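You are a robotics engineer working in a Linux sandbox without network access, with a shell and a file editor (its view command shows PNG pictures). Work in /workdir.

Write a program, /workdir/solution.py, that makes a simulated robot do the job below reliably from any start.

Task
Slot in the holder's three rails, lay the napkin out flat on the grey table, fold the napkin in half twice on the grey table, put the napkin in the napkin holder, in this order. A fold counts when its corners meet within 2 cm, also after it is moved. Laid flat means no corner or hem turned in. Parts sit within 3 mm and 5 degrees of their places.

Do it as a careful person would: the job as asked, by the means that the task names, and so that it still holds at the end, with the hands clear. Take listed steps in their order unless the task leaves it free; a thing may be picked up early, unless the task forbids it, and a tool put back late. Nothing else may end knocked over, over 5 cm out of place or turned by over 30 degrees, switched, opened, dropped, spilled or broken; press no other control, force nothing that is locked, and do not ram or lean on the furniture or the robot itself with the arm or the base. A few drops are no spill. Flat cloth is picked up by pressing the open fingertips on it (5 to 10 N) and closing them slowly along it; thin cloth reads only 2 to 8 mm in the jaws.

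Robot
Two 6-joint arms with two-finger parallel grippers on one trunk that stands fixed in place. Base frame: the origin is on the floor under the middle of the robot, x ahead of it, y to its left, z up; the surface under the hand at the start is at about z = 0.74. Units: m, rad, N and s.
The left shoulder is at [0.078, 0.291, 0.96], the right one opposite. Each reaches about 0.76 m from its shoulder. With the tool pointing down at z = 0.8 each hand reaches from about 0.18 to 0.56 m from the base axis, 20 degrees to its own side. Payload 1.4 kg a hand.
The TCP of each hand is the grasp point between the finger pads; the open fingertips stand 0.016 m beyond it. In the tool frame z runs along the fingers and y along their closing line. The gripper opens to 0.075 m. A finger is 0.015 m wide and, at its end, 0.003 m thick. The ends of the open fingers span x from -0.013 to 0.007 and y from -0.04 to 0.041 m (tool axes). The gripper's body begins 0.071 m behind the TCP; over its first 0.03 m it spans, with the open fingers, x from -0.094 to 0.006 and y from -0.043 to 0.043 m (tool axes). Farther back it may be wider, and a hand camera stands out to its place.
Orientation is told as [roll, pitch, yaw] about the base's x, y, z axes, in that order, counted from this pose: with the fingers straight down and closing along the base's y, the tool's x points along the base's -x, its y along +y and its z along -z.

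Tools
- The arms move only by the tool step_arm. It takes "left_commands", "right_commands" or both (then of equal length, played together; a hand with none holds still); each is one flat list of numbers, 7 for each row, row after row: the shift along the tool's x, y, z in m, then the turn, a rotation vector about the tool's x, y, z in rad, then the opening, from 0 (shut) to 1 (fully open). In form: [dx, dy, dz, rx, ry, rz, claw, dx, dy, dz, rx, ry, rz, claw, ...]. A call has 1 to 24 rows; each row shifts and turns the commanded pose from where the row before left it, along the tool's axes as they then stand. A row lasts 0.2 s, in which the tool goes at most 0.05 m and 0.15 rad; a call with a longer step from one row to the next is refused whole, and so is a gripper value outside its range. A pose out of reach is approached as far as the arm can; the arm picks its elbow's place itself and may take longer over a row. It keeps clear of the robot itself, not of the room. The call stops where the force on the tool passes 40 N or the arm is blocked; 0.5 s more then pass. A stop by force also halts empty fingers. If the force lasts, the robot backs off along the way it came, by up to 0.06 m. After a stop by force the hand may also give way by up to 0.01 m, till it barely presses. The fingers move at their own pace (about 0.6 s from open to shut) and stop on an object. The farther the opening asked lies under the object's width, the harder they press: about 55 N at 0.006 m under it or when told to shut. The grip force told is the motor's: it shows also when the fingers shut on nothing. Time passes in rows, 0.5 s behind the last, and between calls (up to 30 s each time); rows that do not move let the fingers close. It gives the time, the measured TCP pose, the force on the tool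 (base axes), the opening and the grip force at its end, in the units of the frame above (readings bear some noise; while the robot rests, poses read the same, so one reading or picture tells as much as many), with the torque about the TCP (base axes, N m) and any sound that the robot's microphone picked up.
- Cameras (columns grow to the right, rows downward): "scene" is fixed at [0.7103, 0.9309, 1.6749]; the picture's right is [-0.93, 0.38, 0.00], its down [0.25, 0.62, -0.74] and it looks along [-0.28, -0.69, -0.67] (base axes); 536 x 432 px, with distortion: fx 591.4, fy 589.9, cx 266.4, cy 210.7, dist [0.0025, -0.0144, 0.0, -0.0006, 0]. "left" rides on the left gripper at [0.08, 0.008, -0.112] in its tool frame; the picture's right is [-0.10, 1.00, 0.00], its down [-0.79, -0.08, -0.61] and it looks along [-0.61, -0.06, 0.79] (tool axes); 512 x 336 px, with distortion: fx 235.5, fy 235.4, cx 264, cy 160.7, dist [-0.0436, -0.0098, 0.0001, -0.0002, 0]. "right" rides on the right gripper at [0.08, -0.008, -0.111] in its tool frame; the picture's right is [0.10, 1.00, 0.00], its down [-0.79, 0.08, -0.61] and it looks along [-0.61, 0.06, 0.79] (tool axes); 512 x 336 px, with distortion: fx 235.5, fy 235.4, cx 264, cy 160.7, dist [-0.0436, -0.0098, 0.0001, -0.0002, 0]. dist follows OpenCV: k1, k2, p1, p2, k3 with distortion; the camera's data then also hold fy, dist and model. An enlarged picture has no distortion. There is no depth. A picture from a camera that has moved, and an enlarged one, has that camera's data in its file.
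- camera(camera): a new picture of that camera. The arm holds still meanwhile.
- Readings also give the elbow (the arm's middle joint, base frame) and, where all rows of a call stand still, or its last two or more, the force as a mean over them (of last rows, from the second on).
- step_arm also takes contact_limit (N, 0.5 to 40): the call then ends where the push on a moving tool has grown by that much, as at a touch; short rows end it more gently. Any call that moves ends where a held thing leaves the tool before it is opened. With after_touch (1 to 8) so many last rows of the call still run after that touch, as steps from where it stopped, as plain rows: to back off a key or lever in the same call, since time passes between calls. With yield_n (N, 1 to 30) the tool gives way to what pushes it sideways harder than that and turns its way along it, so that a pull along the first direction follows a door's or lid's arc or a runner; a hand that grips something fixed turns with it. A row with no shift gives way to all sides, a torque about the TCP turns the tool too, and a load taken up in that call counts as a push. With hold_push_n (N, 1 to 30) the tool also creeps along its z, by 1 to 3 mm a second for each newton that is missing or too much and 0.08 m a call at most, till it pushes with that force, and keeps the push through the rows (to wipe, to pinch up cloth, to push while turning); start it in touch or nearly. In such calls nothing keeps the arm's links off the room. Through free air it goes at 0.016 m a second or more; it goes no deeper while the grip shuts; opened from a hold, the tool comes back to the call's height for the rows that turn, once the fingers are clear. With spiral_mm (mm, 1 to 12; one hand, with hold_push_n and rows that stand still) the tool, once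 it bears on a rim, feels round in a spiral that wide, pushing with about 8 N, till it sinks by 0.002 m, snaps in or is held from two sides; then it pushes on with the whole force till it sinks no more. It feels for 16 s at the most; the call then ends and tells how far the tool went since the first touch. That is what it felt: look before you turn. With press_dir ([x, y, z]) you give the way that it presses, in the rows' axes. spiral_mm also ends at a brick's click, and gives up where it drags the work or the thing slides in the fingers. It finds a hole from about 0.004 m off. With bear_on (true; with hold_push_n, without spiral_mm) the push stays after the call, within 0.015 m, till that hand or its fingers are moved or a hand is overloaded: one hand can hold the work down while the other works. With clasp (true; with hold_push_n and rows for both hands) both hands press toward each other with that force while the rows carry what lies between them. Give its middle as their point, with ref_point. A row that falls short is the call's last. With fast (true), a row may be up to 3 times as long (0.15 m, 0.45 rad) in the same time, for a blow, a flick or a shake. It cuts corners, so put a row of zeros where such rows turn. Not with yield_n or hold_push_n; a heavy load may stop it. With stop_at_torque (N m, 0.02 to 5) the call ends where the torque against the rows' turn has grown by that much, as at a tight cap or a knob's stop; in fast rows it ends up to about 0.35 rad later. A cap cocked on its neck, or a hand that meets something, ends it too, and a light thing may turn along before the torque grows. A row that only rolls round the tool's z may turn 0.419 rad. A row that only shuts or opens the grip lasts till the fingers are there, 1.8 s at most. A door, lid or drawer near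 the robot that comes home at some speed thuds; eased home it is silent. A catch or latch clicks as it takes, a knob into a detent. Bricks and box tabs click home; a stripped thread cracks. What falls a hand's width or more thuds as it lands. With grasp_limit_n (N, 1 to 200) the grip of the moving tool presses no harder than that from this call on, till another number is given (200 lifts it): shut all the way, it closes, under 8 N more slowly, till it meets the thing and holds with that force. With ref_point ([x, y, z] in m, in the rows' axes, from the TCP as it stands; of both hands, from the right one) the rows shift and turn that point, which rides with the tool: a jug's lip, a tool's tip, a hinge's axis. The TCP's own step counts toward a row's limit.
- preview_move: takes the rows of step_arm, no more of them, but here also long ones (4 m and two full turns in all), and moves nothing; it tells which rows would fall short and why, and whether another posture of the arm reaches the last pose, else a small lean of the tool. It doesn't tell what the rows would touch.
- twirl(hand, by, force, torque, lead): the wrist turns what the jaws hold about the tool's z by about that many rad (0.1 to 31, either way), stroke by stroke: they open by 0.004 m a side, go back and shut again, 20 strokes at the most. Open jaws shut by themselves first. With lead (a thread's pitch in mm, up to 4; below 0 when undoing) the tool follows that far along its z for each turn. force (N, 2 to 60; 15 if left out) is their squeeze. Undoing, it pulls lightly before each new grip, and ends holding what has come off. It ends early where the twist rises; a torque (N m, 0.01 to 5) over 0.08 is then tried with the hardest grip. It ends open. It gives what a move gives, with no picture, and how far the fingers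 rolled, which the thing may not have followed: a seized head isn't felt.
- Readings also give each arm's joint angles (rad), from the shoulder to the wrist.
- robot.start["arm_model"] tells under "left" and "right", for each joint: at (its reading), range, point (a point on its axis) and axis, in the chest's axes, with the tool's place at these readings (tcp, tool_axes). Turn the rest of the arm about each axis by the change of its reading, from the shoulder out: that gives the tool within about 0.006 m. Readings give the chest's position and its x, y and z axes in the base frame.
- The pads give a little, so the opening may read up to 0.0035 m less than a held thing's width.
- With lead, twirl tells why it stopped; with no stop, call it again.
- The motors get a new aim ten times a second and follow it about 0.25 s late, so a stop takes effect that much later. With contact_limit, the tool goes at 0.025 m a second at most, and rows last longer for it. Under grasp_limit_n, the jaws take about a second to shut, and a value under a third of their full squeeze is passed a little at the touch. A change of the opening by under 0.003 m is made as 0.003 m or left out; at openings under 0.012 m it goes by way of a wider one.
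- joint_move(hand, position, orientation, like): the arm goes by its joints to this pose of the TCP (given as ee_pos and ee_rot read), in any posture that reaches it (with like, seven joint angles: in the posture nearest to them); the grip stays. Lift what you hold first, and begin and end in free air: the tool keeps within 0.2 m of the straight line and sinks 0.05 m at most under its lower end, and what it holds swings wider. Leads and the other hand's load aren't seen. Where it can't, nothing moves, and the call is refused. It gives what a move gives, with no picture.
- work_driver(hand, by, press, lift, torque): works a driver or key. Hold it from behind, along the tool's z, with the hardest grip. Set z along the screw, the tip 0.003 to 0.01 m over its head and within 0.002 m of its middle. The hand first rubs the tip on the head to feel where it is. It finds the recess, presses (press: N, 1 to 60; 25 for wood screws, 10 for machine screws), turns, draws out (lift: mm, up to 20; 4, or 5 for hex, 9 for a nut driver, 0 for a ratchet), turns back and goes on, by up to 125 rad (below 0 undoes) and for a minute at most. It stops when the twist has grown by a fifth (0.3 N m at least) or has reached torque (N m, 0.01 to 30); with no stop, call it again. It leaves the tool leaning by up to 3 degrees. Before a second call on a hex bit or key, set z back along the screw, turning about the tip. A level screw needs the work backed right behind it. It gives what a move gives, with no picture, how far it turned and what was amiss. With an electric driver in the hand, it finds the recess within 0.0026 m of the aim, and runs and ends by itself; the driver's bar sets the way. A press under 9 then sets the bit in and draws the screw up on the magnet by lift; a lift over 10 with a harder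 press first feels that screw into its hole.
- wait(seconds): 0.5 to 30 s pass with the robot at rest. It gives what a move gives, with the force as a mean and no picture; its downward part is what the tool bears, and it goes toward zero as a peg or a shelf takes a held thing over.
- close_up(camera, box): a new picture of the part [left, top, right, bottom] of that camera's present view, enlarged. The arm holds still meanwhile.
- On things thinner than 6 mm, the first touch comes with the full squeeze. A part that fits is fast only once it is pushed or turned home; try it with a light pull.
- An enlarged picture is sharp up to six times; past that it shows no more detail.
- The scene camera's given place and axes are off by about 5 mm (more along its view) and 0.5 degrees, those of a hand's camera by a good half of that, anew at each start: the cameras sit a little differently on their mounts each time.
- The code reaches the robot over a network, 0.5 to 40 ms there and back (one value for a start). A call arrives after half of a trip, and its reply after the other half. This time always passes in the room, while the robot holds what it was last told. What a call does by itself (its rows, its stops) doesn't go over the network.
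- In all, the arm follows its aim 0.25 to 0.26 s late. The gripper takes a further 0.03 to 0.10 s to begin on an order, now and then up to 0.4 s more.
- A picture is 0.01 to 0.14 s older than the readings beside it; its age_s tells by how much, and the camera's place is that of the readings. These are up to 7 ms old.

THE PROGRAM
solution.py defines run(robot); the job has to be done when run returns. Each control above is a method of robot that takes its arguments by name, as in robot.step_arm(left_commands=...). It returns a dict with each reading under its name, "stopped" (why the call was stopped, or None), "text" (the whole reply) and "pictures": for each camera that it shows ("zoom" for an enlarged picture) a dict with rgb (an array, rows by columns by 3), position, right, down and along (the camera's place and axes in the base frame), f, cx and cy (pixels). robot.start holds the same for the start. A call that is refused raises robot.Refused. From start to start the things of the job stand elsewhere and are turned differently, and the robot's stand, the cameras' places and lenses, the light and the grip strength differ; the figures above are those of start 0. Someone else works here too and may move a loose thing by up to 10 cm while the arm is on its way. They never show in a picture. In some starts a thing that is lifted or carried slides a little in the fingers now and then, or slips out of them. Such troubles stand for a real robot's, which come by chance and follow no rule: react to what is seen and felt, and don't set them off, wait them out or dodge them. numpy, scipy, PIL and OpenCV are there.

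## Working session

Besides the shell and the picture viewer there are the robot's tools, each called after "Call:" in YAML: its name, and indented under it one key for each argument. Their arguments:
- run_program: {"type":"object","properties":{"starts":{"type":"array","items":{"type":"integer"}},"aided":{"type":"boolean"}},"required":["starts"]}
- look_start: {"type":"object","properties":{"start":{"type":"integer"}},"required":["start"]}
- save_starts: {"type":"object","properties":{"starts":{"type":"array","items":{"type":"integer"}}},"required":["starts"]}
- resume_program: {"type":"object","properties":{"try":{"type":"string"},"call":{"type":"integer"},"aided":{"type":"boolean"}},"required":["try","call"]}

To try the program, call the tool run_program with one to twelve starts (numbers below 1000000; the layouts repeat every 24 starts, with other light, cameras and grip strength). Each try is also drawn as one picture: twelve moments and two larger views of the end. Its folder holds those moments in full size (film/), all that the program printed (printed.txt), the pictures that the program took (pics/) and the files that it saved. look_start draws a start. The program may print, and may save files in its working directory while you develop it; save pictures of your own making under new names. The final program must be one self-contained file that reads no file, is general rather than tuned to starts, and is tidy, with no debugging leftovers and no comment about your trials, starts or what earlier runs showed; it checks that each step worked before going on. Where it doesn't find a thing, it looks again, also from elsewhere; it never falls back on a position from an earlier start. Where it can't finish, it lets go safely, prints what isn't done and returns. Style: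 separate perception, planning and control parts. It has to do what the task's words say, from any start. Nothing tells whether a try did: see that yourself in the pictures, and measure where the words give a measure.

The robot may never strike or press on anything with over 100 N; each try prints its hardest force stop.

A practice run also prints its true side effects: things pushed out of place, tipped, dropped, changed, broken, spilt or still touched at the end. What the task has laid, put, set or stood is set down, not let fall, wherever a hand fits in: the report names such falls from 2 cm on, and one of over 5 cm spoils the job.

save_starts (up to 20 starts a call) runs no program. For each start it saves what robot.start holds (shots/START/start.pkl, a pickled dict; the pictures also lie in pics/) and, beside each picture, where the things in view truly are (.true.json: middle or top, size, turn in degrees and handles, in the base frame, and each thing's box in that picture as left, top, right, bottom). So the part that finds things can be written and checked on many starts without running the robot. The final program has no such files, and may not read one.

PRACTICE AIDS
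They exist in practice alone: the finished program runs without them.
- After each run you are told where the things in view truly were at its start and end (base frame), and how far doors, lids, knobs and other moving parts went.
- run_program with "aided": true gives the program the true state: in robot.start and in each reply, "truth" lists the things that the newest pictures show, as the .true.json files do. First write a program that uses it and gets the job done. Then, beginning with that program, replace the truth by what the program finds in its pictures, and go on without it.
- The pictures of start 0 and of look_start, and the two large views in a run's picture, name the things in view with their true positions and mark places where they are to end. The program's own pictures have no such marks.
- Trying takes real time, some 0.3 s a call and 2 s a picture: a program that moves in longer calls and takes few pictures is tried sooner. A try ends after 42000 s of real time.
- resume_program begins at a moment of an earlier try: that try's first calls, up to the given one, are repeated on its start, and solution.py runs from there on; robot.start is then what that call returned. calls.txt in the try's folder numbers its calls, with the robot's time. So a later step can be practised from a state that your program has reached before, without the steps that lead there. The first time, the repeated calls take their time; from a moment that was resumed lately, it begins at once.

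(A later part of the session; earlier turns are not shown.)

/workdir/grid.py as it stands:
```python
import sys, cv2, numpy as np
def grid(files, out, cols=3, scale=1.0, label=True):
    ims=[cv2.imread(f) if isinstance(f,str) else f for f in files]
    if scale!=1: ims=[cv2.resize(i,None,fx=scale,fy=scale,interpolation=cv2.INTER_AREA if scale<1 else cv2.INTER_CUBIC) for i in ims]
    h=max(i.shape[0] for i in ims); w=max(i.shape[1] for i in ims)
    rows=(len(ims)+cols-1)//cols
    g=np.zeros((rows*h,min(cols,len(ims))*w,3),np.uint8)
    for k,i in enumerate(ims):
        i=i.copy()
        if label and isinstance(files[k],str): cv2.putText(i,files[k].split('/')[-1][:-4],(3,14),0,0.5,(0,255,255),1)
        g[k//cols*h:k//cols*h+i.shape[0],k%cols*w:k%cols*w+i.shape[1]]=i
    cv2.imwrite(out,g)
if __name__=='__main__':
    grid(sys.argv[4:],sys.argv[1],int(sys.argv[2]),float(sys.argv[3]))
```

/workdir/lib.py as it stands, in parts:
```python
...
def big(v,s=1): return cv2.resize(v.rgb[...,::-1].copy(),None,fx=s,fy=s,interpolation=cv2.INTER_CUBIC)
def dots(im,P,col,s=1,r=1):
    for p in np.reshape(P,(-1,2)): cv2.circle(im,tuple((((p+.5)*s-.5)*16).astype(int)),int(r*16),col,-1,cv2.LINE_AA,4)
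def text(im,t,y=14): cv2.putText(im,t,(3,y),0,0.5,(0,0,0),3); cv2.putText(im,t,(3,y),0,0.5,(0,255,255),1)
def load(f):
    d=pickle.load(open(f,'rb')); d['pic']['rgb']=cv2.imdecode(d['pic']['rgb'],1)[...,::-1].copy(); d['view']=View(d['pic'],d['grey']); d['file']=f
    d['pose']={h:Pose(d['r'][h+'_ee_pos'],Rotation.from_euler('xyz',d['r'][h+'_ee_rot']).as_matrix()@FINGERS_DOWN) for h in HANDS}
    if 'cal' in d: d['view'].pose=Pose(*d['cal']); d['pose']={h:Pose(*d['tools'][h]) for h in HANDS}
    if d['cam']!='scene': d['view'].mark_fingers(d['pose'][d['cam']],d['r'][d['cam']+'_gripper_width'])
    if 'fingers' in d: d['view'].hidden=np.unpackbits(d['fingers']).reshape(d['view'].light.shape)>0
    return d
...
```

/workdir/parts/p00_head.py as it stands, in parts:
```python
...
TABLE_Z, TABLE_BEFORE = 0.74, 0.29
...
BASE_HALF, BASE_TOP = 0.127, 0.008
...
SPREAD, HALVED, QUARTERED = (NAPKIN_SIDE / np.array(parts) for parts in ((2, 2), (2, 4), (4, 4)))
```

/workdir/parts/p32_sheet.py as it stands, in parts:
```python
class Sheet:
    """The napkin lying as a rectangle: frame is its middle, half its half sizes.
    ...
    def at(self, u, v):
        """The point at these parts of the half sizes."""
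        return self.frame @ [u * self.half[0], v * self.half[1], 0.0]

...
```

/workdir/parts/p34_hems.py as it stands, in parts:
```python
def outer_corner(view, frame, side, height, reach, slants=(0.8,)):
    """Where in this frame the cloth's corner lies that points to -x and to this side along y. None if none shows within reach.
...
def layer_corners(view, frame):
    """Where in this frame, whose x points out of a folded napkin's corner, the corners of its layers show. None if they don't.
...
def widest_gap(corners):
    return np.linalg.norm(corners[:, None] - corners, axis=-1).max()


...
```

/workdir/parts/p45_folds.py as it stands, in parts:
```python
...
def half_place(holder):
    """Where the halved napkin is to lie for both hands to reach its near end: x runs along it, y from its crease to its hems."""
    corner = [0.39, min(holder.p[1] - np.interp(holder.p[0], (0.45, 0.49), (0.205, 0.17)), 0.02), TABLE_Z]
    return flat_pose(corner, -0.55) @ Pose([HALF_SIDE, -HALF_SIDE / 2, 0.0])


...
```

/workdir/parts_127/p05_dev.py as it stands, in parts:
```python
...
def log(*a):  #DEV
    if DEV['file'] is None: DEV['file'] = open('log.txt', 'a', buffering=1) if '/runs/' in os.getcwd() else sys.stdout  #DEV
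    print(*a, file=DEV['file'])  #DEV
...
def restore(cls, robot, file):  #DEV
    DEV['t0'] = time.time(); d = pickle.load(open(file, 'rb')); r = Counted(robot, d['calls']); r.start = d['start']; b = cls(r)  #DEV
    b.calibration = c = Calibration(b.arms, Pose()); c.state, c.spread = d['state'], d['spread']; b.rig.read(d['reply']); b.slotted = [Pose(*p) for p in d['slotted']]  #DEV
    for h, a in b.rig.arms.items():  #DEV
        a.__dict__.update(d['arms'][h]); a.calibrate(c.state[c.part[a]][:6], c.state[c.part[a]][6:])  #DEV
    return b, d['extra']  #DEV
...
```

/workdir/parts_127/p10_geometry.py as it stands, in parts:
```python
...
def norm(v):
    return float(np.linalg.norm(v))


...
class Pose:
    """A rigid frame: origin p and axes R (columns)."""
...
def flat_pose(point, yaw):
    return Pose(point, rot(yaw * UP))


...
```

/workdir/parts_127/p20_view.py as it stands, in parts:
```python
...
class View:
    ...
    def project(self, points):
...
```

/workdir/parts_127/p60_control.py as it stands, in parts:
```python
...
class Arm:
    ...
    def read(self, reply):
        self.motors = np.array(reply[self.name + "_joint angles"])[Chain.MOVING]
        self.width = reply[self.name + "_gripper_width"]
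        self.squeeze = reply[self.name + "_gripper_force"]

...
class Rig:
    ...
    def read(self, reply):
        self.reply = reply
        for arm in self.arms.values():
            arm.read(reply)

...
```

View /workdir/view/a.png

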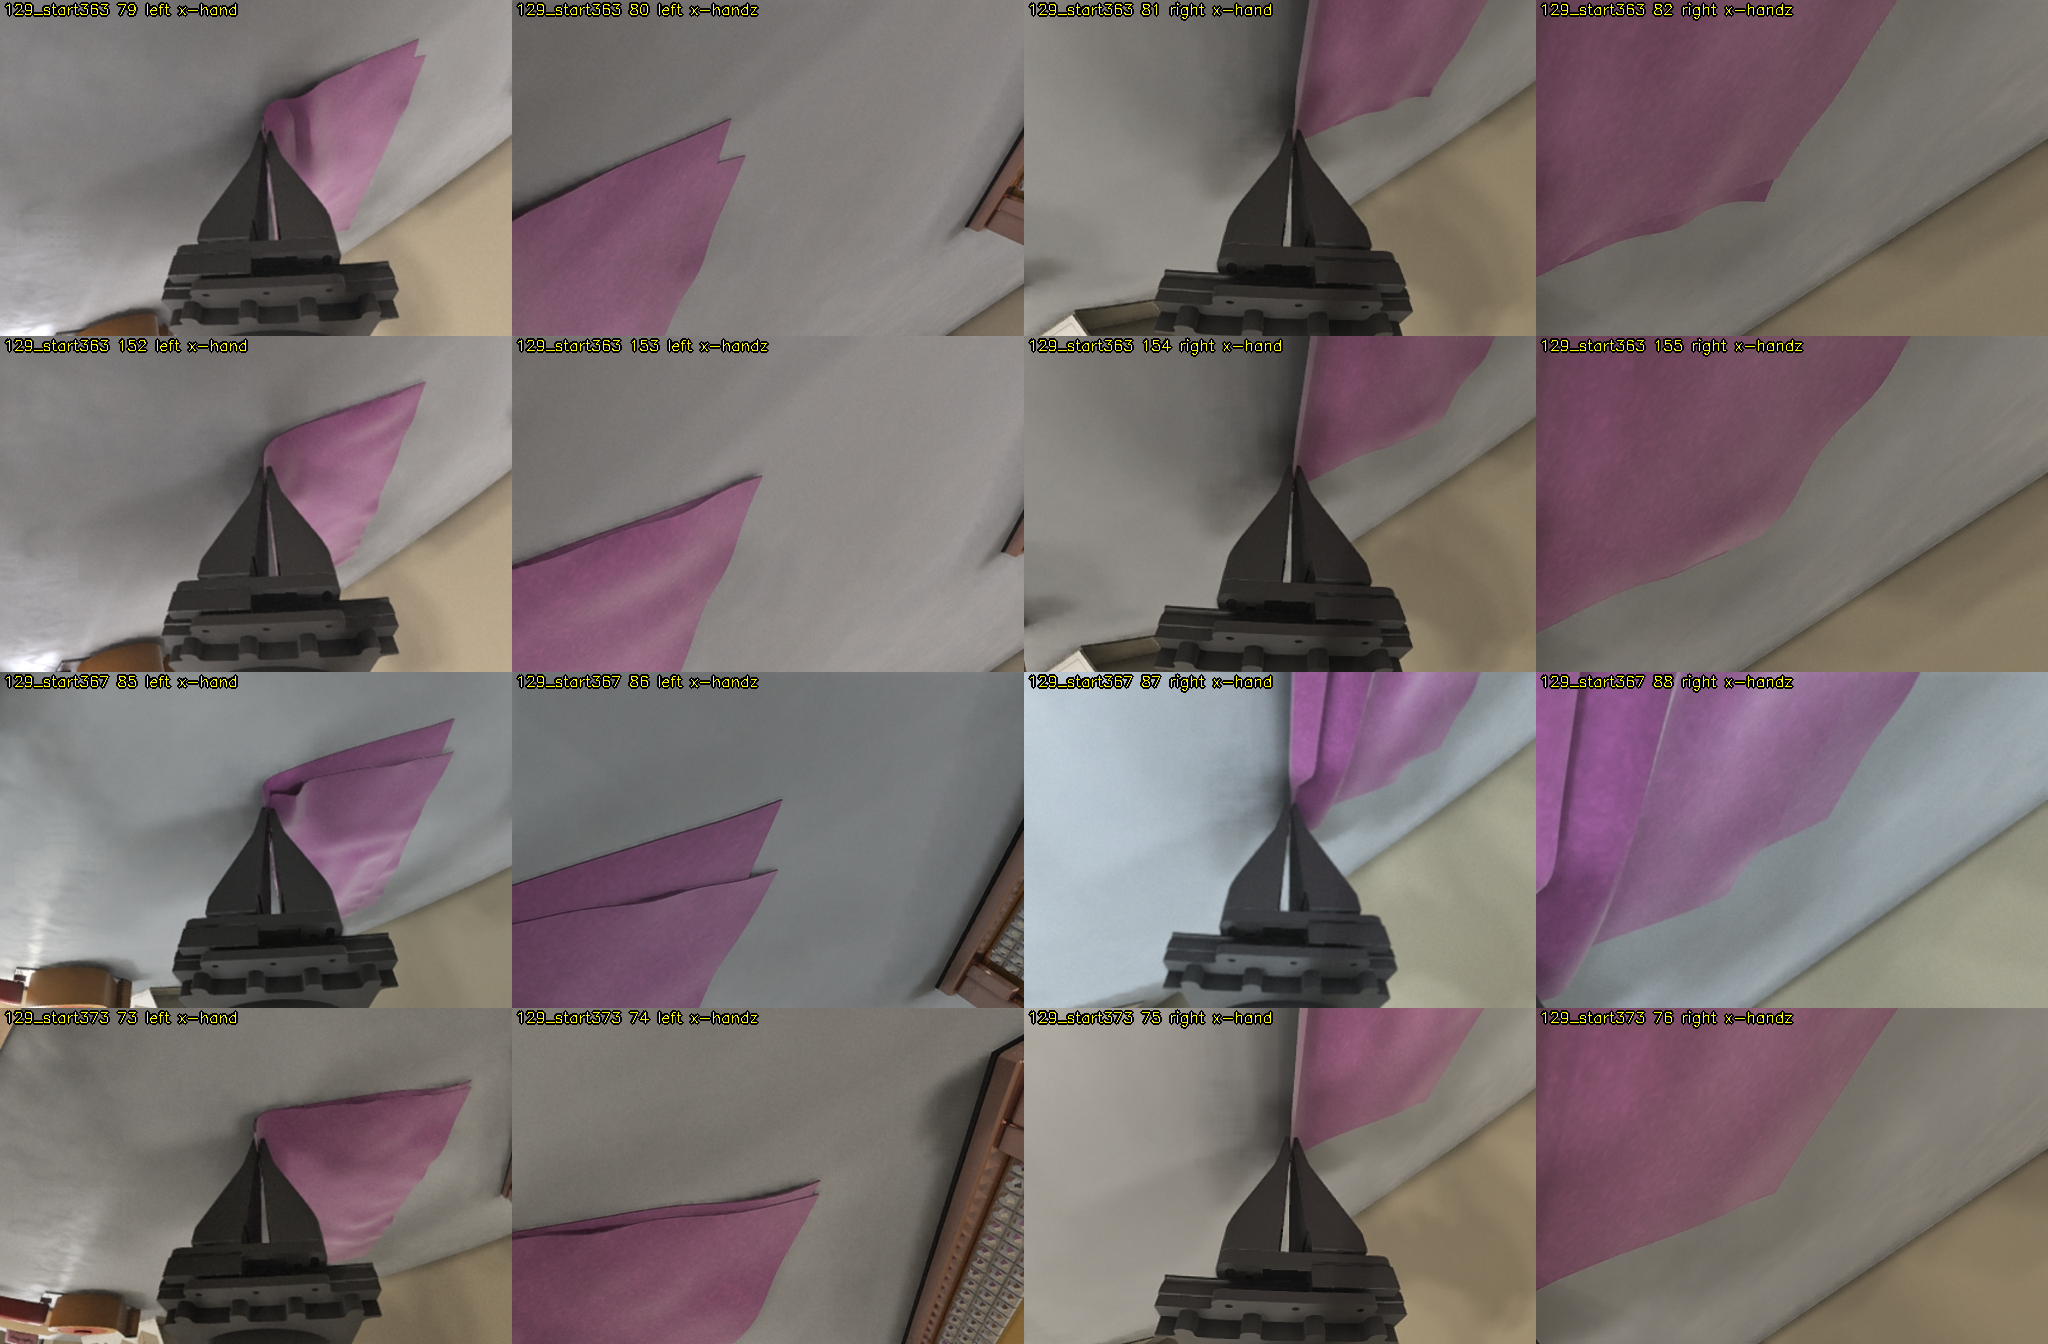

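```bash
cd /workdir && cat > t105.py <<'EOF'
from lib import *
import re,ast
class R: start=None; Refused=Exception
import lib
for run in sorted(glob.glob('runs/129_*')):
    cks=glob.glob(run+'/ck_flat*')
    if not cks: continue
    b,_=restore(Bench,R,cks[0]); sheet=Sheet(half_place(b.holder),HALVED); out=[]
    near=Pose(sheet.at(-1,1),sheet.frame.R); far=flat_pose(sheet.at(1,1),sheet.frame.yaw+np.pi)
    for l in open(run+'/log.txt'):
        m=re.match(r'X laid\S+ \S+ \S+ (\d+) (\[\[.*\]\])',l)
        if not m: continue
        n=int(m[1]); D=[load(f'{run}/rec/{n+i:03d}.pkl') for i in range(5)]
        if D[1]['tag']!='x-hand': continue
        k=np.array(ast.literal_eval(m[2]))[:4]; o=np.argsort(k[:,1]); s=''
        for name,w,z,f,side,true in (('L',1,2,near,1,o[2:]),('s',0,0,near,1,None),('R',3,4,far,-1,o[:2]),('s',0,0,far,-1,None)):
            outer=outer_corner(D[w]['view'],f,side,.003,.08)
            cs=None if outer is None else layer_corners(D[z]['view'],f@flat_pose(outer,side*.75*np.pi))
            s+=(f" [{norm(k[true[0]]-k[true[1]]):.0f}]" if true is not None else '')+name+('?' if outer is None else '-' if cs is None else f'{widest_gap(cs)*1000:.0f}')
        out.append(s)
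    print(run[-3:],' |'.join(out))
EOF
python t105.py | grep -v "cal chi"
```

```text
360  [4]L14s12 [13]R44s6 | [2]L13s12 [14]R48s6 | [2]L11s11 [14]R29s14 | [1]L15s11 [15]R49s6
362  [5]L10s11 [2]R15s8 | [5]L25s13 [2]R15s8 | [5]L17s12 [1]R15s8 | [5]L30s12 [1]R15s10
363  [23]L23s23 [9]R24s11 | [28]L29s27 [12]R28s10 | [30]L31s29 [15]R29s12 | [32]L33s31 [15]R30s13 | [1]L10s5 [24]R14s8 | [2]L10s5 [23]R16s8 | [2]L11s5 [24]R30s8 | [1]L10s5 [24]R17s8
366  [10]L14s5 [16]R65s17 | [8]L8s5 [17]R73s14 | [8]L?s5 [17]R71s15 | [8]L?s5 [15]R70s13
367  [31]L32s31 [50]R47s51 | [34]L34s33 [50]R52s51 | [33]L34s32 [50]R48s52 | [32]L35s33 [49]R47s52
368  [7]L10s5 [3]R14s8 | [6]L10s5 [5]R14s7 | [6]L10s5 [3]R14s9 | [5]L10s6 [1]R14s9
371  [7]L11s13 [7]R15s7 | [4]L12s14 [6]R15s7 | [6]L11s14 [7]R15s7 | [5]L11s14 [6]R15s7
373  [6]L7s6 [50]R22s8 | [7]L8s8 [47]R14s8 | [5]L7s8 [47]R14s8 | [6]L7s7 [47]R15s8
375  [7]L16s6 [8]R22s11 | [7]L10s5 [10]R22s13 | [10]L53s6 [9]R22s12 | [7]L10s5 [12]R22s12
376  [5]L10s5 [9]R19s6 | [5]L10s6 [10]R21s6 | [4]L11s5 [7]R20s7 | [6]L12s5 [9]R20s6
379  [4]L12s6 [2]R15s6 | [2]L11s6 [1]R14s8 | [3]L11s6 [2]R34s7 | [4]L11s6 [2]R14s7
```

```bash
cd /workdir && cat > t106.py <<'EOF'
from lib import *
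import re,ast
ims=[]
for run in sorted(glob.glob('runs/1[12][0-9]_*')):
    if int(run[5:8])<118: continue
    try: L=open(run+'/log.txt').read().splitlines()
    except: continue
    n=None
    for l in L:
        m=re.match(r'  pic (\d+) scene (z-check|z-inside)',l)
        if m: n=int(m[1])
        if l.startswith('SHEET'): yaw=float(l.split(']')[1].split()[0]); p=np.array(l.split('[')[1].split(']')[0].split(),float)/1000
        m=re.match(r'GAP (t|h)\S* (\d+) true (\d+)',l)
        if m and n is not None:
            d=load(f'{run}/rec/{n:03d}.pkl'); v=d['view']; z=TABLE_Z+(BASE_TOP if m[1]=='h' else 0)
            s=Sheet(flat_pose([*p,z],yaw),QUARTERED); f=flat_pose(s.at(1,-1),yaw+np.pi)
            outer=outer_corner(v,f,1,.003,.06); c=None if outer is None else f@flat_pose(outer,.75*np.pi)
            cs=None if c is None else layer_corners(v,c)
            t=f"{run[5:8]} {run[14:]} {m[1]}{m[2]}/{m[3]} s"+('?' if outer is None else '-' if cs is None else f'{widest_gap(cs)*1000:.0f}')
            im=big(v,3)
            if cs is not None: dots(im,v.project(c@cs),(0,255,0),3,2)
            u=(v.project(f.p)*3).astype(int); im=cv2.copyMakeBorder(im,200,200,200,200,0)[u[1]+200-100:u[1]+200+100,u[0]+200-125:u[0]+200+125].copy(); text(im,t); ims.append(im); n=None
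grid(ims,'view/a.png',8)
EOF
python t106.py
```

```text
(no output)
```

View /workdir/view/a.png

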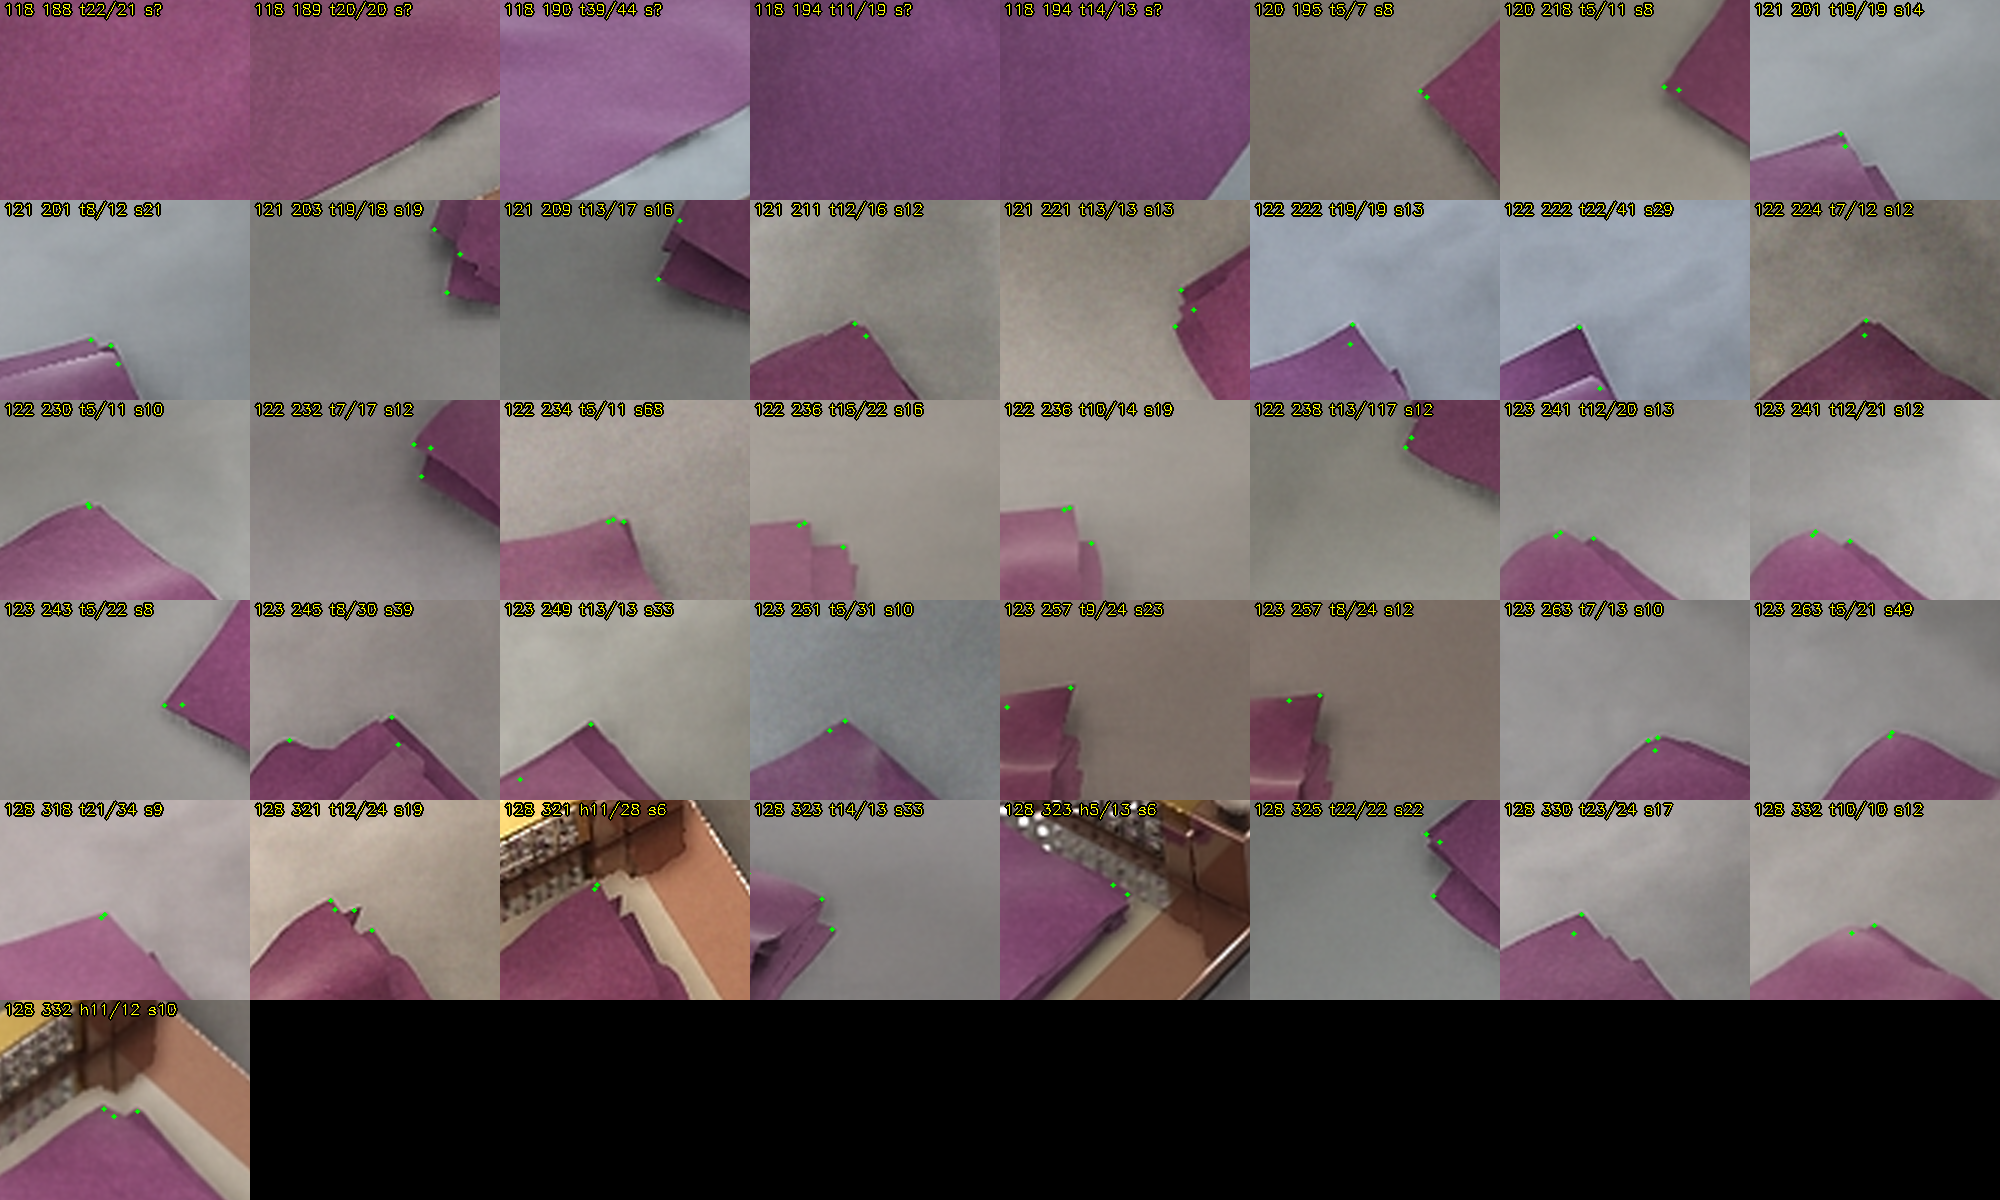

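```bash
cd /workdir && for f in runs/129_*; do echo -n "${f: -3} "; grep "^X taken\|^X hang\|^X low" $f/log.txt | awk '{printf "%s/%s ", $3*10000,$4*10000}' | cut -c1-150; echo; done; grep "^HEM\|  held\|ROLL\|FELT\|X taken\|X hang\|  hang" runs/129_start366/log.txt | head -12 | cut -c1-200; cat > t107.py <<'EOF'
import glob,re,ast,numpy as np
g=lambda s:np.array(ast.literal_eval(re.search(r'\[\[.*\]\]',s)[0]),float)
for run in sorted(glob.glob('runs/1[12][0-9]_*')):
    if int(run[5:8])<118: continue
    try: T=open(run+'/log.txt').read()
    except: continue
    for part in T.split('FOLD1 True')[1:]:
        L=part.split('FOLD2')[0].splitlines(); a=[l for l in L if l.startswith('HEM aside')]; h=[l for l in L if l.startswith('HEM at0.32')]; e=[l for l in L if l.startswith('HEM at0.12')]
        if a and h:
            c=g(h[-1]); d=np.sort(np.linalg.norm(c[:4]-c[4],axis=1)); o=np.argsort(np.linalg.norm(c[:4]-c[4],axis=1))
            w=lambda l:'/'.join(f'{float(x)*1e4:.0f}' for x in l.split()[2:4])
            print(f"{run[5:8]}_{run[14:]} {w(a[-1])} {w(h[-1])} {w(e[0]) if e else ''} up{np.linalg.norm(c[o[0]]-c[o[1]]):.0f}",end=' | ')
EOF
python t107.py
```

```text
360 21/18 21/18 21/18 21/18 21/18 21/18 21/18 21/18 21/18 21/18 21/18 21/18 21/18 21/18 21/18 21/18 21/18 21/18 21/18 21/18 21/18 21/18 21/18 21/18 21/18 

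362 20/18 20/18 20/18 20/18 20/18 20/18 20/18 20/18 20/18 20/18 20/18 20/18 20/18 20/18 20/18 20/18 20/18 20/18 20/18 20/18 20/18 20/18 20/18 20/18 20/18 

363 21/19 21/19 21/19 21/19 21/19 21/19 21/19 21/19 

366 82/18 18/18 18/18 18/18 18/19 18/18 18/19 18/18 18/19 18/18 18/19 18/18 

367 19/19 19/19 15/19 15/19 15/19 15/19 15/19 15/19 15/19 15/19 15/19 15/19 15/19 15/19 15/19 15/19 15/19 15/19 15/19 15/19 15/19 15/19 15/19 15/19 15/19 

368 20/20 20/20 20/20 20/20 20/20 20/20 20/20 20/20 20/20 20/20 20/20 20/20 20/20 20/20 20/20 20/20 20/20 20/20 20/20 20/20 20/20 20/20 20/20 20/20 20/20 

370 
371 22/18 22/18 22/18 22/18 22/18 22/18 22/18 22/18 22/18 22/18 22/18 22/18 22/18 22/18 22/18 22/18 22/18 22/18 22/18 22/18 22/20 22/18 22/20 22/18 22/20 

373 22/18 22/18 22/18 22/18 22/18 22/18 22/18 22/18 22/18 22/18 22/18 22/18 22/18 22/18 22/18 22/18 22/18 22/18 22/18 22/18 22/18 22/18 22/18 22/18 22/18 

375 21/19 21/19 21/19 21/19 21/19 21/19 21/19 21/19 21/19 21/19 21/19 21/19 21/19 21/19 21/19 21/19 21/19 21/19 21/19 21/19 21/19 21/19 21/19 21/19 21/19 

376 20/18 20/18 20/18 20/18 20/18 20/18 20/18 20/18 20/18 20/18 20/18 20/18 20/18 20/18 20/18 20/18 20/18 20/18 20/18 20/18 20/18 20/18 20/18 20/18 20/18 

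379 20/17 20/17 20/17 20/17 20/17 20/17 20/17 20/17 20/17 20/17 20/17 20/17 20/17 20/17 20/17 20/17 20/17 20/17 20/17 20/17 20/17 20/17 20/17 20/17 20/17 

HEM before 0.0022 0.0394 [[-9, 4, 5], [324, 5, 16], [328, 7, 1], [-7, 2, 1], [17, -141, 37], [87, -189, 67]]
  FELT 3.2
  ROLL 0.4 -127 [ 0.3825 -0.0677  0.7432]
HEM ready 0.075 0.0018 [[-11, -8, 0], [323, 6, 13], [328, 6, -2], [-8, -10, -2], [6, -126, 47], [45, -132, 48]]
HEM at 0.075 0.0019 [[3, 8, 20], [324, 5, 13], [328, 6, -2], [-6, -8, -2], [44, -50, 41], [46, -130, 29]]
  held [-2.  5.]
HEM aside 0.0016 0.0019 [[4, 3, 34], [324, 5, 13], [328, 6, -2], [-6, -8, -2], [29, -42, 15], [47, -130, 29]]
  ROLL 0.4 -136 [ 0.3825 -0.0677  0.7432]
HEM ready 0.0746 0.0018 [[-12, -9, -1], [322, 5, 13], [326, 6, -2], [-9, -13, -2], [6, -133, 47], [46, -133, 48]]
HEM at 0.0746 0.0018 [[9, 9, 21], [323, 4, 13], [327, 5, -2], [14, -19, 20], [45, -49, 41], [45, -130, 29]]
  held [13.  2.]
HEM aside 0.0082 0.0018 [[1, 6, 22], [323, 4, 13], [327, 5, -2], [15, -25, 19], [29, -41, 15], [45, -130, 29]]
118_188 20/20 23/20 23/20 up11 | 118_188 20/20 20/20 20/20 up27 | 118_189 22/19 22/19 22/19 up5 | 118_189 17/19 22/19 22/19 up6 | 118_190 19/19 18/19 16/19 up16 | 118_191 26/20 22/18 22/20 up12 | 118_192 21/18 21/18 21/18 up19 | 118_193 0/20 16/20 16/20 up240 | 118_194 22/18 20/18 20/18 up6 | 118_194 22/19 22/19 22/19 up6 | 120_195 21/19 21/19 21/19 up5 | 120_218 21/18 21/18 21/18 up13 | 121_199 23/17 20/17 20/17 up10 | 121_201 20/18 20/18 20/18 up13 | 121_201 20/18 20/18 20/18 up13 | 121_203 17/19 17/19 17/19 up187 | 121_203 17/17 23/19 23/19 up10 | 121_205 21/19 21/19 21/19 up5 | 121_207 20/17 20/17 20/17 up18 | 121_209 21/18 21/18 21/18 up9 | 121_209 18/18 21/18 21/18 up19 | 121_211 22/17 22/17 22/17 up2 | 121_221 20/18 20/18 20/18 up8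 | 122_216 21/18 21/18 21/18 up17 | 122_217 22/18 22/18 22/18 up24 | 122_220 22/22 22/22 22/22 up11 | 122_222 21/19 22/19 22/19 up4 | 122_222 27/19 21/19 21/19 up7 | 122_224 21/18 21/18 21/18 up11 | 122_228 22/19 22/19 22/19 up21 | 122_230 23/20 23/20 23/20 up3 | 122_232 21/17 21/17 21/17 up16 | 122_232 21/21 21/21 21/21 up22 | 122_234 22/20 22/20 22/20 up4 | 122_236 22/20 22/20 22/20 up8 | 122_236 22/17 22/17 22/17 up8 | 122_238 16/18 16/18 16/18 up243 | 122_238 18/21 18/21 18/21 up46 | 123_241 17/17 22/17 22/17 up8 | 123_241 22/17 22/17 22/17 up15 | 123_243 22/20 22/20 22/20 up19 | 123_245 20/18 20/18 20/18 up11 | 123_247 17/19 17/19 17/19 up235 | 123_247 109/19 22/19 22/19 up16 | 123_249 19/19 19/19 19/19 up4 | 123_250 16/19 16/19  up276 | 123_251 22/19 22/19 22/19 up10 | 123_251 22/19 22/19 22/19 up6 | 123_253 22/18 22/18 22/18 up16 | 123_255 21/18 21/18 21/18 up12 | 123_257 17/17 20/17 20/17 up22 | 123_257 22/20 22/20 22/20 up17 | 123_259 22/18 22/18 22/18 up10 | 123_263 22/19 22/19 22/19 up9 | 123_263 22/19 22/19 22/19 up17 | 128_317 20/20 20/20 20/20 up21 | 128_318 91/19 87/19 91/19 up21 | 128_321 22/19 22/19 22/19 up15 | 128_323 22/18 22/18 22/18 up3 | 128_323 22/19 22/19 22/19 up5 | 128_325 21/18 21/18 21/18 up13 | 128_325 21/20 21/20 21/20 up10 | 128_330 23/19 23/19 23/19 up7 | 128_330 23/19 23/19 23/19 up5 | 128_332 21/18 21/18 21/18 up12 | 128_334 22/19 22/19 22/19 up65 | 
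```

```bash
cd /workdir && sed -n 526,600p runs/129_start367/log.txt | cut -c1-175 | sed 's/lag=\[[^]]*\]//' | grep -v "^    t=.* n=[0-9][0-9] "; cat > t108.py <<'EOF'
from lib import *
import re
for run,n in (('129_start367',82),('129_start363',76)):
    for k in range(n-7,n+1):
        d=pickle.load(open(f'runs/{run}/rec/{k:03d}.pkl','rb')); t=[t for t in d['truth'] or [] if t['name']=='napkin']
        print(run,k,d['tag'],t and (np.array(t[0]['own_corners'])*1000).round().astype(int).tolist())
EOF
python t108.py
```

```text
FLAT
SKEW 0
  pic 76 left over
  over left [10.5 -3.6  0. ] 0.007 [334. 331.] [nan nan nan  1.]
  pic 77 left corner
  corner left (-1, np.float64(1.0)) 133 [-4.6 -5.3  0. ] 0.002
  RESYNC left [ -2. -11.   1.  -5.   0.   1.] 471.3 
    t=472.0 real=1103 l n=1 tip=[538.7  52.5 794.5] miss=[ 5.2 -1.5  6.5] rot=[-0.4 -1.1  0. ]  F=[7.4, -3.0, -0.5] w=0.073 gf=0.0 
  pic 78 left corner
  corner left (1, np.float64(1.0)) 106 [-3.3  1.4  0. ] -0.017
  pic 79 right over
  over right [  3.1 -10.8   0. ] 0.011 [327. 320.] [nan nan nan nan]
    t=481.9 real=1110 r n=8 tip=[ 285.6 -245.3  800.8] miss=[ 1.7 -0.6  0.2] rot=[-0.1  0.1 -0.5]  F=[3.4, 3.0, -0.8] w=0.0749 gf=0.1 
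  pic 80 right corner
  corner right (-1, np.float64(-1.0)) 138 [-7.1 -1.5  0. ] -0.011
  pic 81 right corner
  corner right (1, np.float64(-1.0)) 134 [ 4.8 -0.2  0. ] 0.044
FOLD {'left': [0.421, 0.043, 0.74, -1.56, 0.2, 0.002], 'right': [0.421, -0.251, 0.74, -1.56, 0.3, -0.02]}
    t=492.4 real=1118 l n=6 tip=[419.7  41.2 819.5] miss=[0.9 2.2 0.5] rot=[ 0.3 -0.1  0.3]  F=[-4.9, 4.2, 0.2] w=0.046 gf=0.1 
    t=492.4 real=1118 r n=6 tip=[ 419.  -251.   817.3] miss=[ 2.4 -0.2  2.7] rot=[ 0.2 -0.2 -0.2]  F=[6.4, 2.0, -0.9] w=0.0452 gf=0.1 
    t=493.7 real=1119 l n=4 tip=[417.8  41.3 755. ] miss=[2.7 2.1 0. ] rot=[ 0.3 -0.2  0.7]  F=[-1.1, 1.8, 2.5] w=0.046 gf=0.1 
    t=493.7 real=1119 r n=4 tip=[ 417.8 -252.1  751.9] miss=[3.7 0.9 3.1] rot=[ 0.5 -0.4  0.3]  F=[-0.2, 0.9, 2.9] w=0.0452 gf=0.0 
    t=494.7 real=1120 l n=1 tip=[421.6  43.  755.1] miss=[-1.1  0.5 -0.1] rot=[ 0.5  0.2 -0.1]  F=[-4.9, 2.9, 1.4] w=0.046 gf=0.1 
    t=494.7 real=1120 r n=1 tip=[ 418.9 -250.9  753.1] miss=[ 2.6 -0.3  1.9] rot=[-0.1 -0.3  0.1]  F=[0.4, 1.0, -3.2] w=0.0452 gf=0.0 
    t=495.4 real=1120 r n=1 tip=[ 420.5 -251.7  754.1] miss=[0.9 0.5 0.9] rot=[-0.  -0.2  0. ]  F=[0.2, -0.4, -2.6] w=0.0452 gf=0.1 
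    t=497.0 real=1124 l n=5 tip=[422.8  42.6 744.5] miss=[ -2.2   0.8 -10.5] rot=[ 0.4  0.3 -0.5]  F=[1.7, -0.8, 7.9] w=0.046 gf=0.3 
    t=497.0 real=1124 r n=5 tip=[ 418.8 -252.1  739.2] miss=[ 2.7  1.  -5.2] rot=[ 0.  -0.3 -0.1]  F=[-1.7, 0.8, 7.7] w=0.0452 gf=0.0 
  slips {'left': np.float64(2.2), 'right': np.float64(-2.7)}
    t=498.4 real=1128 l n=2 tip=[423.4  42.5 756.3] miss=[-0.7  0.1  0.1] rot=[ 0.   0.2 -0.1]  F=[0.6, -0.4, -2.9] w=0.046 gf=0.0 
    t=498.4 real=1128 r n=2 tip=[ 417.  -252.8  749.7] miss=[1.8 0.6 1.5] rot=[ 0.1 -0.3 -0.4]  F=[-0.2, 0.7, -3.6] w=0.0452 gf=0.1 
    t=499.4 real=1129 l n=1 tip=[416.9  44.5 753.1] miss=[ 1.5 -0.2  1.9] rot=[-0.4 -0.1  0. ]  F=[5.6, -3.8, -2.3] w=0.046 gf=0.0 
    t=499.4 real=1129 r n=1 tip=[ 423.  -250.8  753.9] miss=[1.2 0.6 1.1] rot=[ 0.1  0.1 -0.2]  F=[-2.3, -0.5, -1.0] w=0.0452 gf=0.1 
    t=500.1 real=1129 l n=1 tip=[416.3  45.  752.7] miss=[ 2.1 -0.7  2.3] rot=[-0.4 -0.3 -0.1]  F=[3.5, -2.9, -1.9] w=0.046 gf=0.0 
    t=500.9 real=1130 l n=1 tip=[419.5  43.2 756.4] miss=[-1.1  1.1 -1.4] rot=[0.3 0.  0. ]  F=[-0.2, -1.2, -3.4] w=0.046 gf=0.0 
    t=501.6 real=1130 l n=1 tip=[419.4  43.8 756.7] miss=[-1.1  0.4 -1.7] rot=[0.1 0.1 0.1]  F=[3.9, -4.0, -1.6] w=0.046 gf=0.0 
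    t=503.6 real=1136 l n=5 tip=[420.1  44.4 744.5] miss=[ -1.7  -0.2 -10.5] rot=[0.4 0.4 0. ]  F=[-3.9, 2.3, 7.5] w=0.0448 gf=0.5 
    t=503.6 real=1136 r n=5 tip=[ 423.3 -250.8  739.3] miss=[ 0.9  0.5 -5.3] rot=[ 0.1  0.1 -0.1]  F=[-1.8, -0.3, 8.9] w=0.0452 gf=0.0 
  slips {'left': np.float64(-0.5), 'right': np.float64(1.8)}
    t=505.6 real=1144 l n=7 tip=[419.   44.5 744. ] miss=[ 1.  -0.   0.5] rot=[-0.  -0.2  0.2]  F=[4.3, -3.3, 6.3] w=0.0448 gf=0.1 
    t=505.6 real=1144 r n=7 tip=[ 423.  -251.1  739.1] miss=[0.3 0.4 0.2] rot=[0.  0.2 0.4]  F=[4.0, 1.0, 6.7] w=0.0452 gf=0.0 
  pressed left [-1.   0.  -0.5] tilt -0.1
  pressed right [-0.3 -0.4 -0.2] tilt -0.8
    t=507.5 real=1152 l n=7 tip=[420.2  43.3 744.1] miss=[-1.1  1.2 -0.1] rot=[0.1 0.3 0.1]  F=[-1.8, 1.5, 6.4] w=0.0019 gf=42.2 
    t=507.5 real=1152 r n=7 tip=[ 426.8 -250.   738.8] miss=[-3.8 -1.2  0.4] rot=[-0.2  1.2  0.3]  F=[-2.5, -0.4, 6.8] w=0.0019 gf=18.4 
    t=508.6 real=1156 l n=3 tip=[421.6  43.8 745.2] miss=[-2.5  0.7 -1.2] rot=[ 0.1  0.5 -0.1]  F=[0.4, -1.6, 3.4] w=0.0019 gf=42.2 
    t=508.6 real=1156 r n=3 tip=[ 427.1 -249.9  739.5] miss=[-4.1 -1.2 -0.4] rot=[-0.2  1.2  0.3]  F=[-3.4, -0.9, 3.1] w=0.0019 gf=18.4 
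    t=509.7 real=1161 l n=3 tip=[421.1  44.1 745.2] miss=[-2.1  0.4 -1.2] rot=[ 0.   0.4 -0.1]  F=[-0.3, -0.3, 2.8] w=0.0019 gf=42.4 
    t=509.7 real=1161 r n=3 tip=[ 427.8 -250.   740.2] miss=[-4.9 -1.2 -1.1] rot=[-0.2  1.4  0.3]  F=[1.4, 0.1, 1.4] w=0.0019 gf=18.4 
    t=510.9 real=1165 l n=3 tip=[421.8  43.7 745.6] miss=[-2.7  0.8 -1.6] rot=[ 0.1  0.5 -0.1]  F=[-2.2, 1.5, -0.2] w=0.0019 gf=41.9 
    t=510.9 real=1165 r n=3 tip=[ 427.1 -250.8  740.2] miss=[-4.2 -0.3 -1.1] rot=[-0.1  1.2  0.4]  F=[-2.4, -0.4, 1.3] w=0.0019 gf=18.1 
    t=511.6 real=1168 l n=1 tip=[421.5  43.8 754.8] miss=[-2.5  0.6  1.2] rot=[-0.   0.3 -0.1]  F=[0.2, 0.1, -3.0] w=0.0019 gf=41.8 
    t=511.6 real=1168 r n=1 tip=[ 425.6 -251.1  750.5] miss=[-2.6 -0.   0.6] rot=[-0.   0.7  0.4]  F=[1.9, -0.2, -2.8] w=0.0019 gf=18.2 
  widths {'left': 0.0019, 'right': 0.0019} 0.045 drifts [3.0, 3.9]
  pic 82 scene z-pinched
NAPKIN z-pinched open 0.85 top 0.77 [[567, -268, 741], [569, 63, 741], [295, 78, 741], [275, -252, 741]] sides [292. 331. 274. 331.]
  pic 83 scene x-top
X top0.012 0.0019 0.0019 83 [[269, -175, 58], [270, 157, 33], [266, 184, 40], [264, -148, 13], [273, 150, 183], [273, -153, 178]]
    t=523.0 real=1224 l n=1 tip=[ 330.  -134.9  760.6] miss=[-7.9  4.  -4.7] rot=[ 1.4  1.2 -0.4]  F=[7.2, -11.1, -2.0] w=0.0019 gf=41.8 
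    t=523.0 real=1224 r n=1 tip=[ 575.1 -282.9  748.8] miss=[ 9.2 -7.4  2.4] rot=[-1.8 -1.8 -0.8]  F=[-2.8, 2.2, -1.8] w=0.0023 gf=18.6 
    t=523.7 real=1227 l n=1 tip=[ 328.6 -139.3  764.8] miss=[-6.6  8.4 -8.8] rot=[ 2.   1.5 -0.1]  F=[-2.9, 9.4, 1.4] w=0.0019 gf=42.1 
    t=523.7 real=1227 r n=1 tip=[ 575.5 -284.8  748.2] miss=[ 8.9 -5.5  3.1] rot=[-1.2 -1.8 -0.6]  F=[-3.5, 2.2, -0.7] w=0.0023 gf=18.4 
    t=524.6 real=1232 l n=1 tip=[ 326.7 -138.2  756.4] miss=[-4.7  7.3 -0.5] rot=[1.4 1.2 0.1]  F=[0.6, 2.5, 0.9] w=0.0019 gf=42.0 
    t=524.6 real=1232 r n=1 tip=[ 575.4 -284.9  748.1] miss=[ 8.9 -5.4  3.2] rot=[-1.1 -1.7 -0.8]  F=[-4.2, 1.9, -0.6] w=0.0023 gf=18.9 
129_start367 75 z-check [[598, -253, 741], [582, 72, 741], [251, 58, 741], [266, -270, 741]]
129_start367 76 over [[598, -253, 741], [582, 72, 741], [251, 58, 741], [266, -270, 741]]
129_start367 77 corner [[598, -253, 741], [582, 72, 741], [251, 58, 741], [266, -270, 741]]
129_start367 78 corner [[598, -253, 741], [582, 72, 741], [251, 58, 741], [266, -270, 741]]
129_start367 79 over [[598, -253, 741], [582, 72, 741], [251, 58, 741], [266, -270, 741]]
129_start367 80 corner [[598, -253, 741], [582, 72, 741], [251, 58, 741], [266, -270, 741]]
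129_start367 81 corner [[598, -253, 741], [582, 72, 741], [251, 58, 741], [266, -270, 741]]
129_start367 82 z-pinched [[567, -268, 741], [569, 63, 741], [295, 78, 741], [275, -252, 741]]
129_start363 69 z-check [[239, -276, 741], [561, -335, 741], [625, -7, 741], [297, 52, 741]]
129_start363 70 over [[239, -276, 741], [561, -335, 741], [625, -7, 741], [297, 52, 741]]
129_start363 71 corner [[239, -276, 741], [561, -335, 741], [625, -7, 741], [297, 52, 741]]
129_start363 72 corner [[239, -276, 741], [561, -335, 741], [625, -7, 741], [297, 52, 741]]
129_start363 73 over [[239, -276, 741], [561, -335, 741], [625, -7, 741], [297, 52, 741]]
129_start363 74 corner [[239, -276, 741], [561, -335, 741], [625, -7, 741], [297, 52, 741]]
129_start363 75 corner [[239, -276, 741], [561, -335, 741], [625, -7, 741], [297, 52, 741]]
129_start363 76 z-pinched [[259, -279, 741], [550, -316, 741], [580, 20, 741], [317, 51, 741]]
```

```bash
cd /workdir; grep "^HEM at0.12\|^HEM at0.065\|^HEM land\|^HEM left\|  lower\|^NAPKIN check4\|^SHEET\|^GAP\|^SLIDE\|^FOLD2\|  held\|MEND" runs/123_start263/log.txt | tail -32 | cut -c1-190; echo; grep -h "  lower" runs/12[0-8]_*/log.txt | awk '{l=($3=="None,"); r=($NF=="None}"); k=NR%2; n[k]++; a[k]+=l; b[k]+=r} END{for(k in n) print k,n[k],a[k],b[k]}'
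```

```text
GAPS1 xy gaps [317. 326. 328. 331. 455. 466.]
SHEET [ 393. -164.] -0.01 [328. 331.] rim [10.  4.  3.  3.  3.] unseen 1 place [ 388. -176.] 0.0
  held [15. 12.]
HEM at0.12 0.0022 0.0019 [[65, -29, 0], [74, -30, -1], [113, 2, 144], [103, -9, 138], [117, -46, 128], [136, -134, 110]]
  lower {'left': array([ 63., -31.]), 'right': array([ 68., -36.])}
HEM at0.065 0.0022 0.0019 [[3, 3, 1], [13, 3, -1], [58, 4, 83], [52, -8, 74], [64, -47, 67], [93, -135, 63]]
  lower {'left': array([-3.,  1.]), 'right': None}
HEM land 0.0022 0.0019 [[6, 2, 0], [15, 2, -1], [6, 3, 22], [1, -12, 12], [14, -46, 12], [42, -135, 11]]
HEM left 0.0416 0.0019 [[6, 2, -1], [15, 3, -1], [-5, 4, -1], [-6, 0, -1], [-15, 30, 88], [42, -135, 11]]
MEND 5 [0. 0.] [[-8.0, 0.0], [-7.0, 0.0]]
FOLD2 True
NAPKIN check4 open 0.26 top 0.76 [[453, -73, 741], [462, -75, 741], [443, -68, 741], [441, -72, 741]] sides [12.  9. 20.  4.]
GAPS4 xy gaps [ 4.  9. 11. 12. 20. 21.]
SHEET [ 498. -165.] 2.89 [166. 169.] rim [5. 4. 3. 3. 3.] unseen 0 place [ 504. -178.] 2.84
SLIDE [('right', array([ 0.513, -0.19 ,  0.74 ]), array([ 0.498, -0.186,  0.74 ]), 1.3)]
NAPKIN check4 open 0.27 top 0.759 [[379, -215, 741], [383, -207, 741], [371, -222, 741], [373, -226, 741]] sides [13.  9. 19.  4.]
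GAPS4 xy gaps [ 4.  9. 11. 13. 19. 21.]
SHEET [ 483. -195.] -2.17 [168. 166.] rim [6. 4. 3. 3. 3.] unseen 0 place [ 469. -194.] -2.55
SLIDE [('right', array([ 0.512, -0.19 ,  0.74 ]), array([ 0.485, -0.169,  0.74 ]), 0.8)]
NAPKIN check4 open 0.27 top 0.759 [[413, -282, 741], [412, -272, 741], [412, -292, 741], [415, -293, 741]] sides [11. 10. 20.  3.]
GAPS4 xy gaps [ 3. 10. 10. 11. 20. 21.]
SHEET [ 484. -197.] -1.48 [169. 166.] rim [7. 4. 4. 3. 3.] unseen 0 place [ 469. -194.] -1.65
NAPKIN check4 open 0.27 top 0.759 [[413, -282, 741], [412, -272, 741], [412, -292, 741], [415, -293, 741]] sides [11. 10. 20.  3.]
GAPS4 xy gaps [ 3. 10. 10. 11. 20. 21.]
SHEET [ 476. -213.] -1.49 [164. 164.] rim [6. 4. 4. 3. 3.] unseen 7 place [ 484. -197.] -1.48
GAP table-top 5 true 21
GAP table-low 7 true 21
NAPKIN check4 open 0.27 top 0.772 [[393, 76, 750], [393, 83, 749], [397, 52, 749], [399, 50, 749]] sides [27.  7. 31.  3.]
GAPS4 xy gaps [ 3.  7. 24. 27. 31. 34.]
SHEET [472. 140.] -1.64 [170. 162.] rim [7. 2. 2. 2. 2.] unseen 21 place [484. 157.] -1.57
GAP holder-top 5 true 34
GAP holder-low 6 true 34

0 55 4 46
1 55 4 23
```

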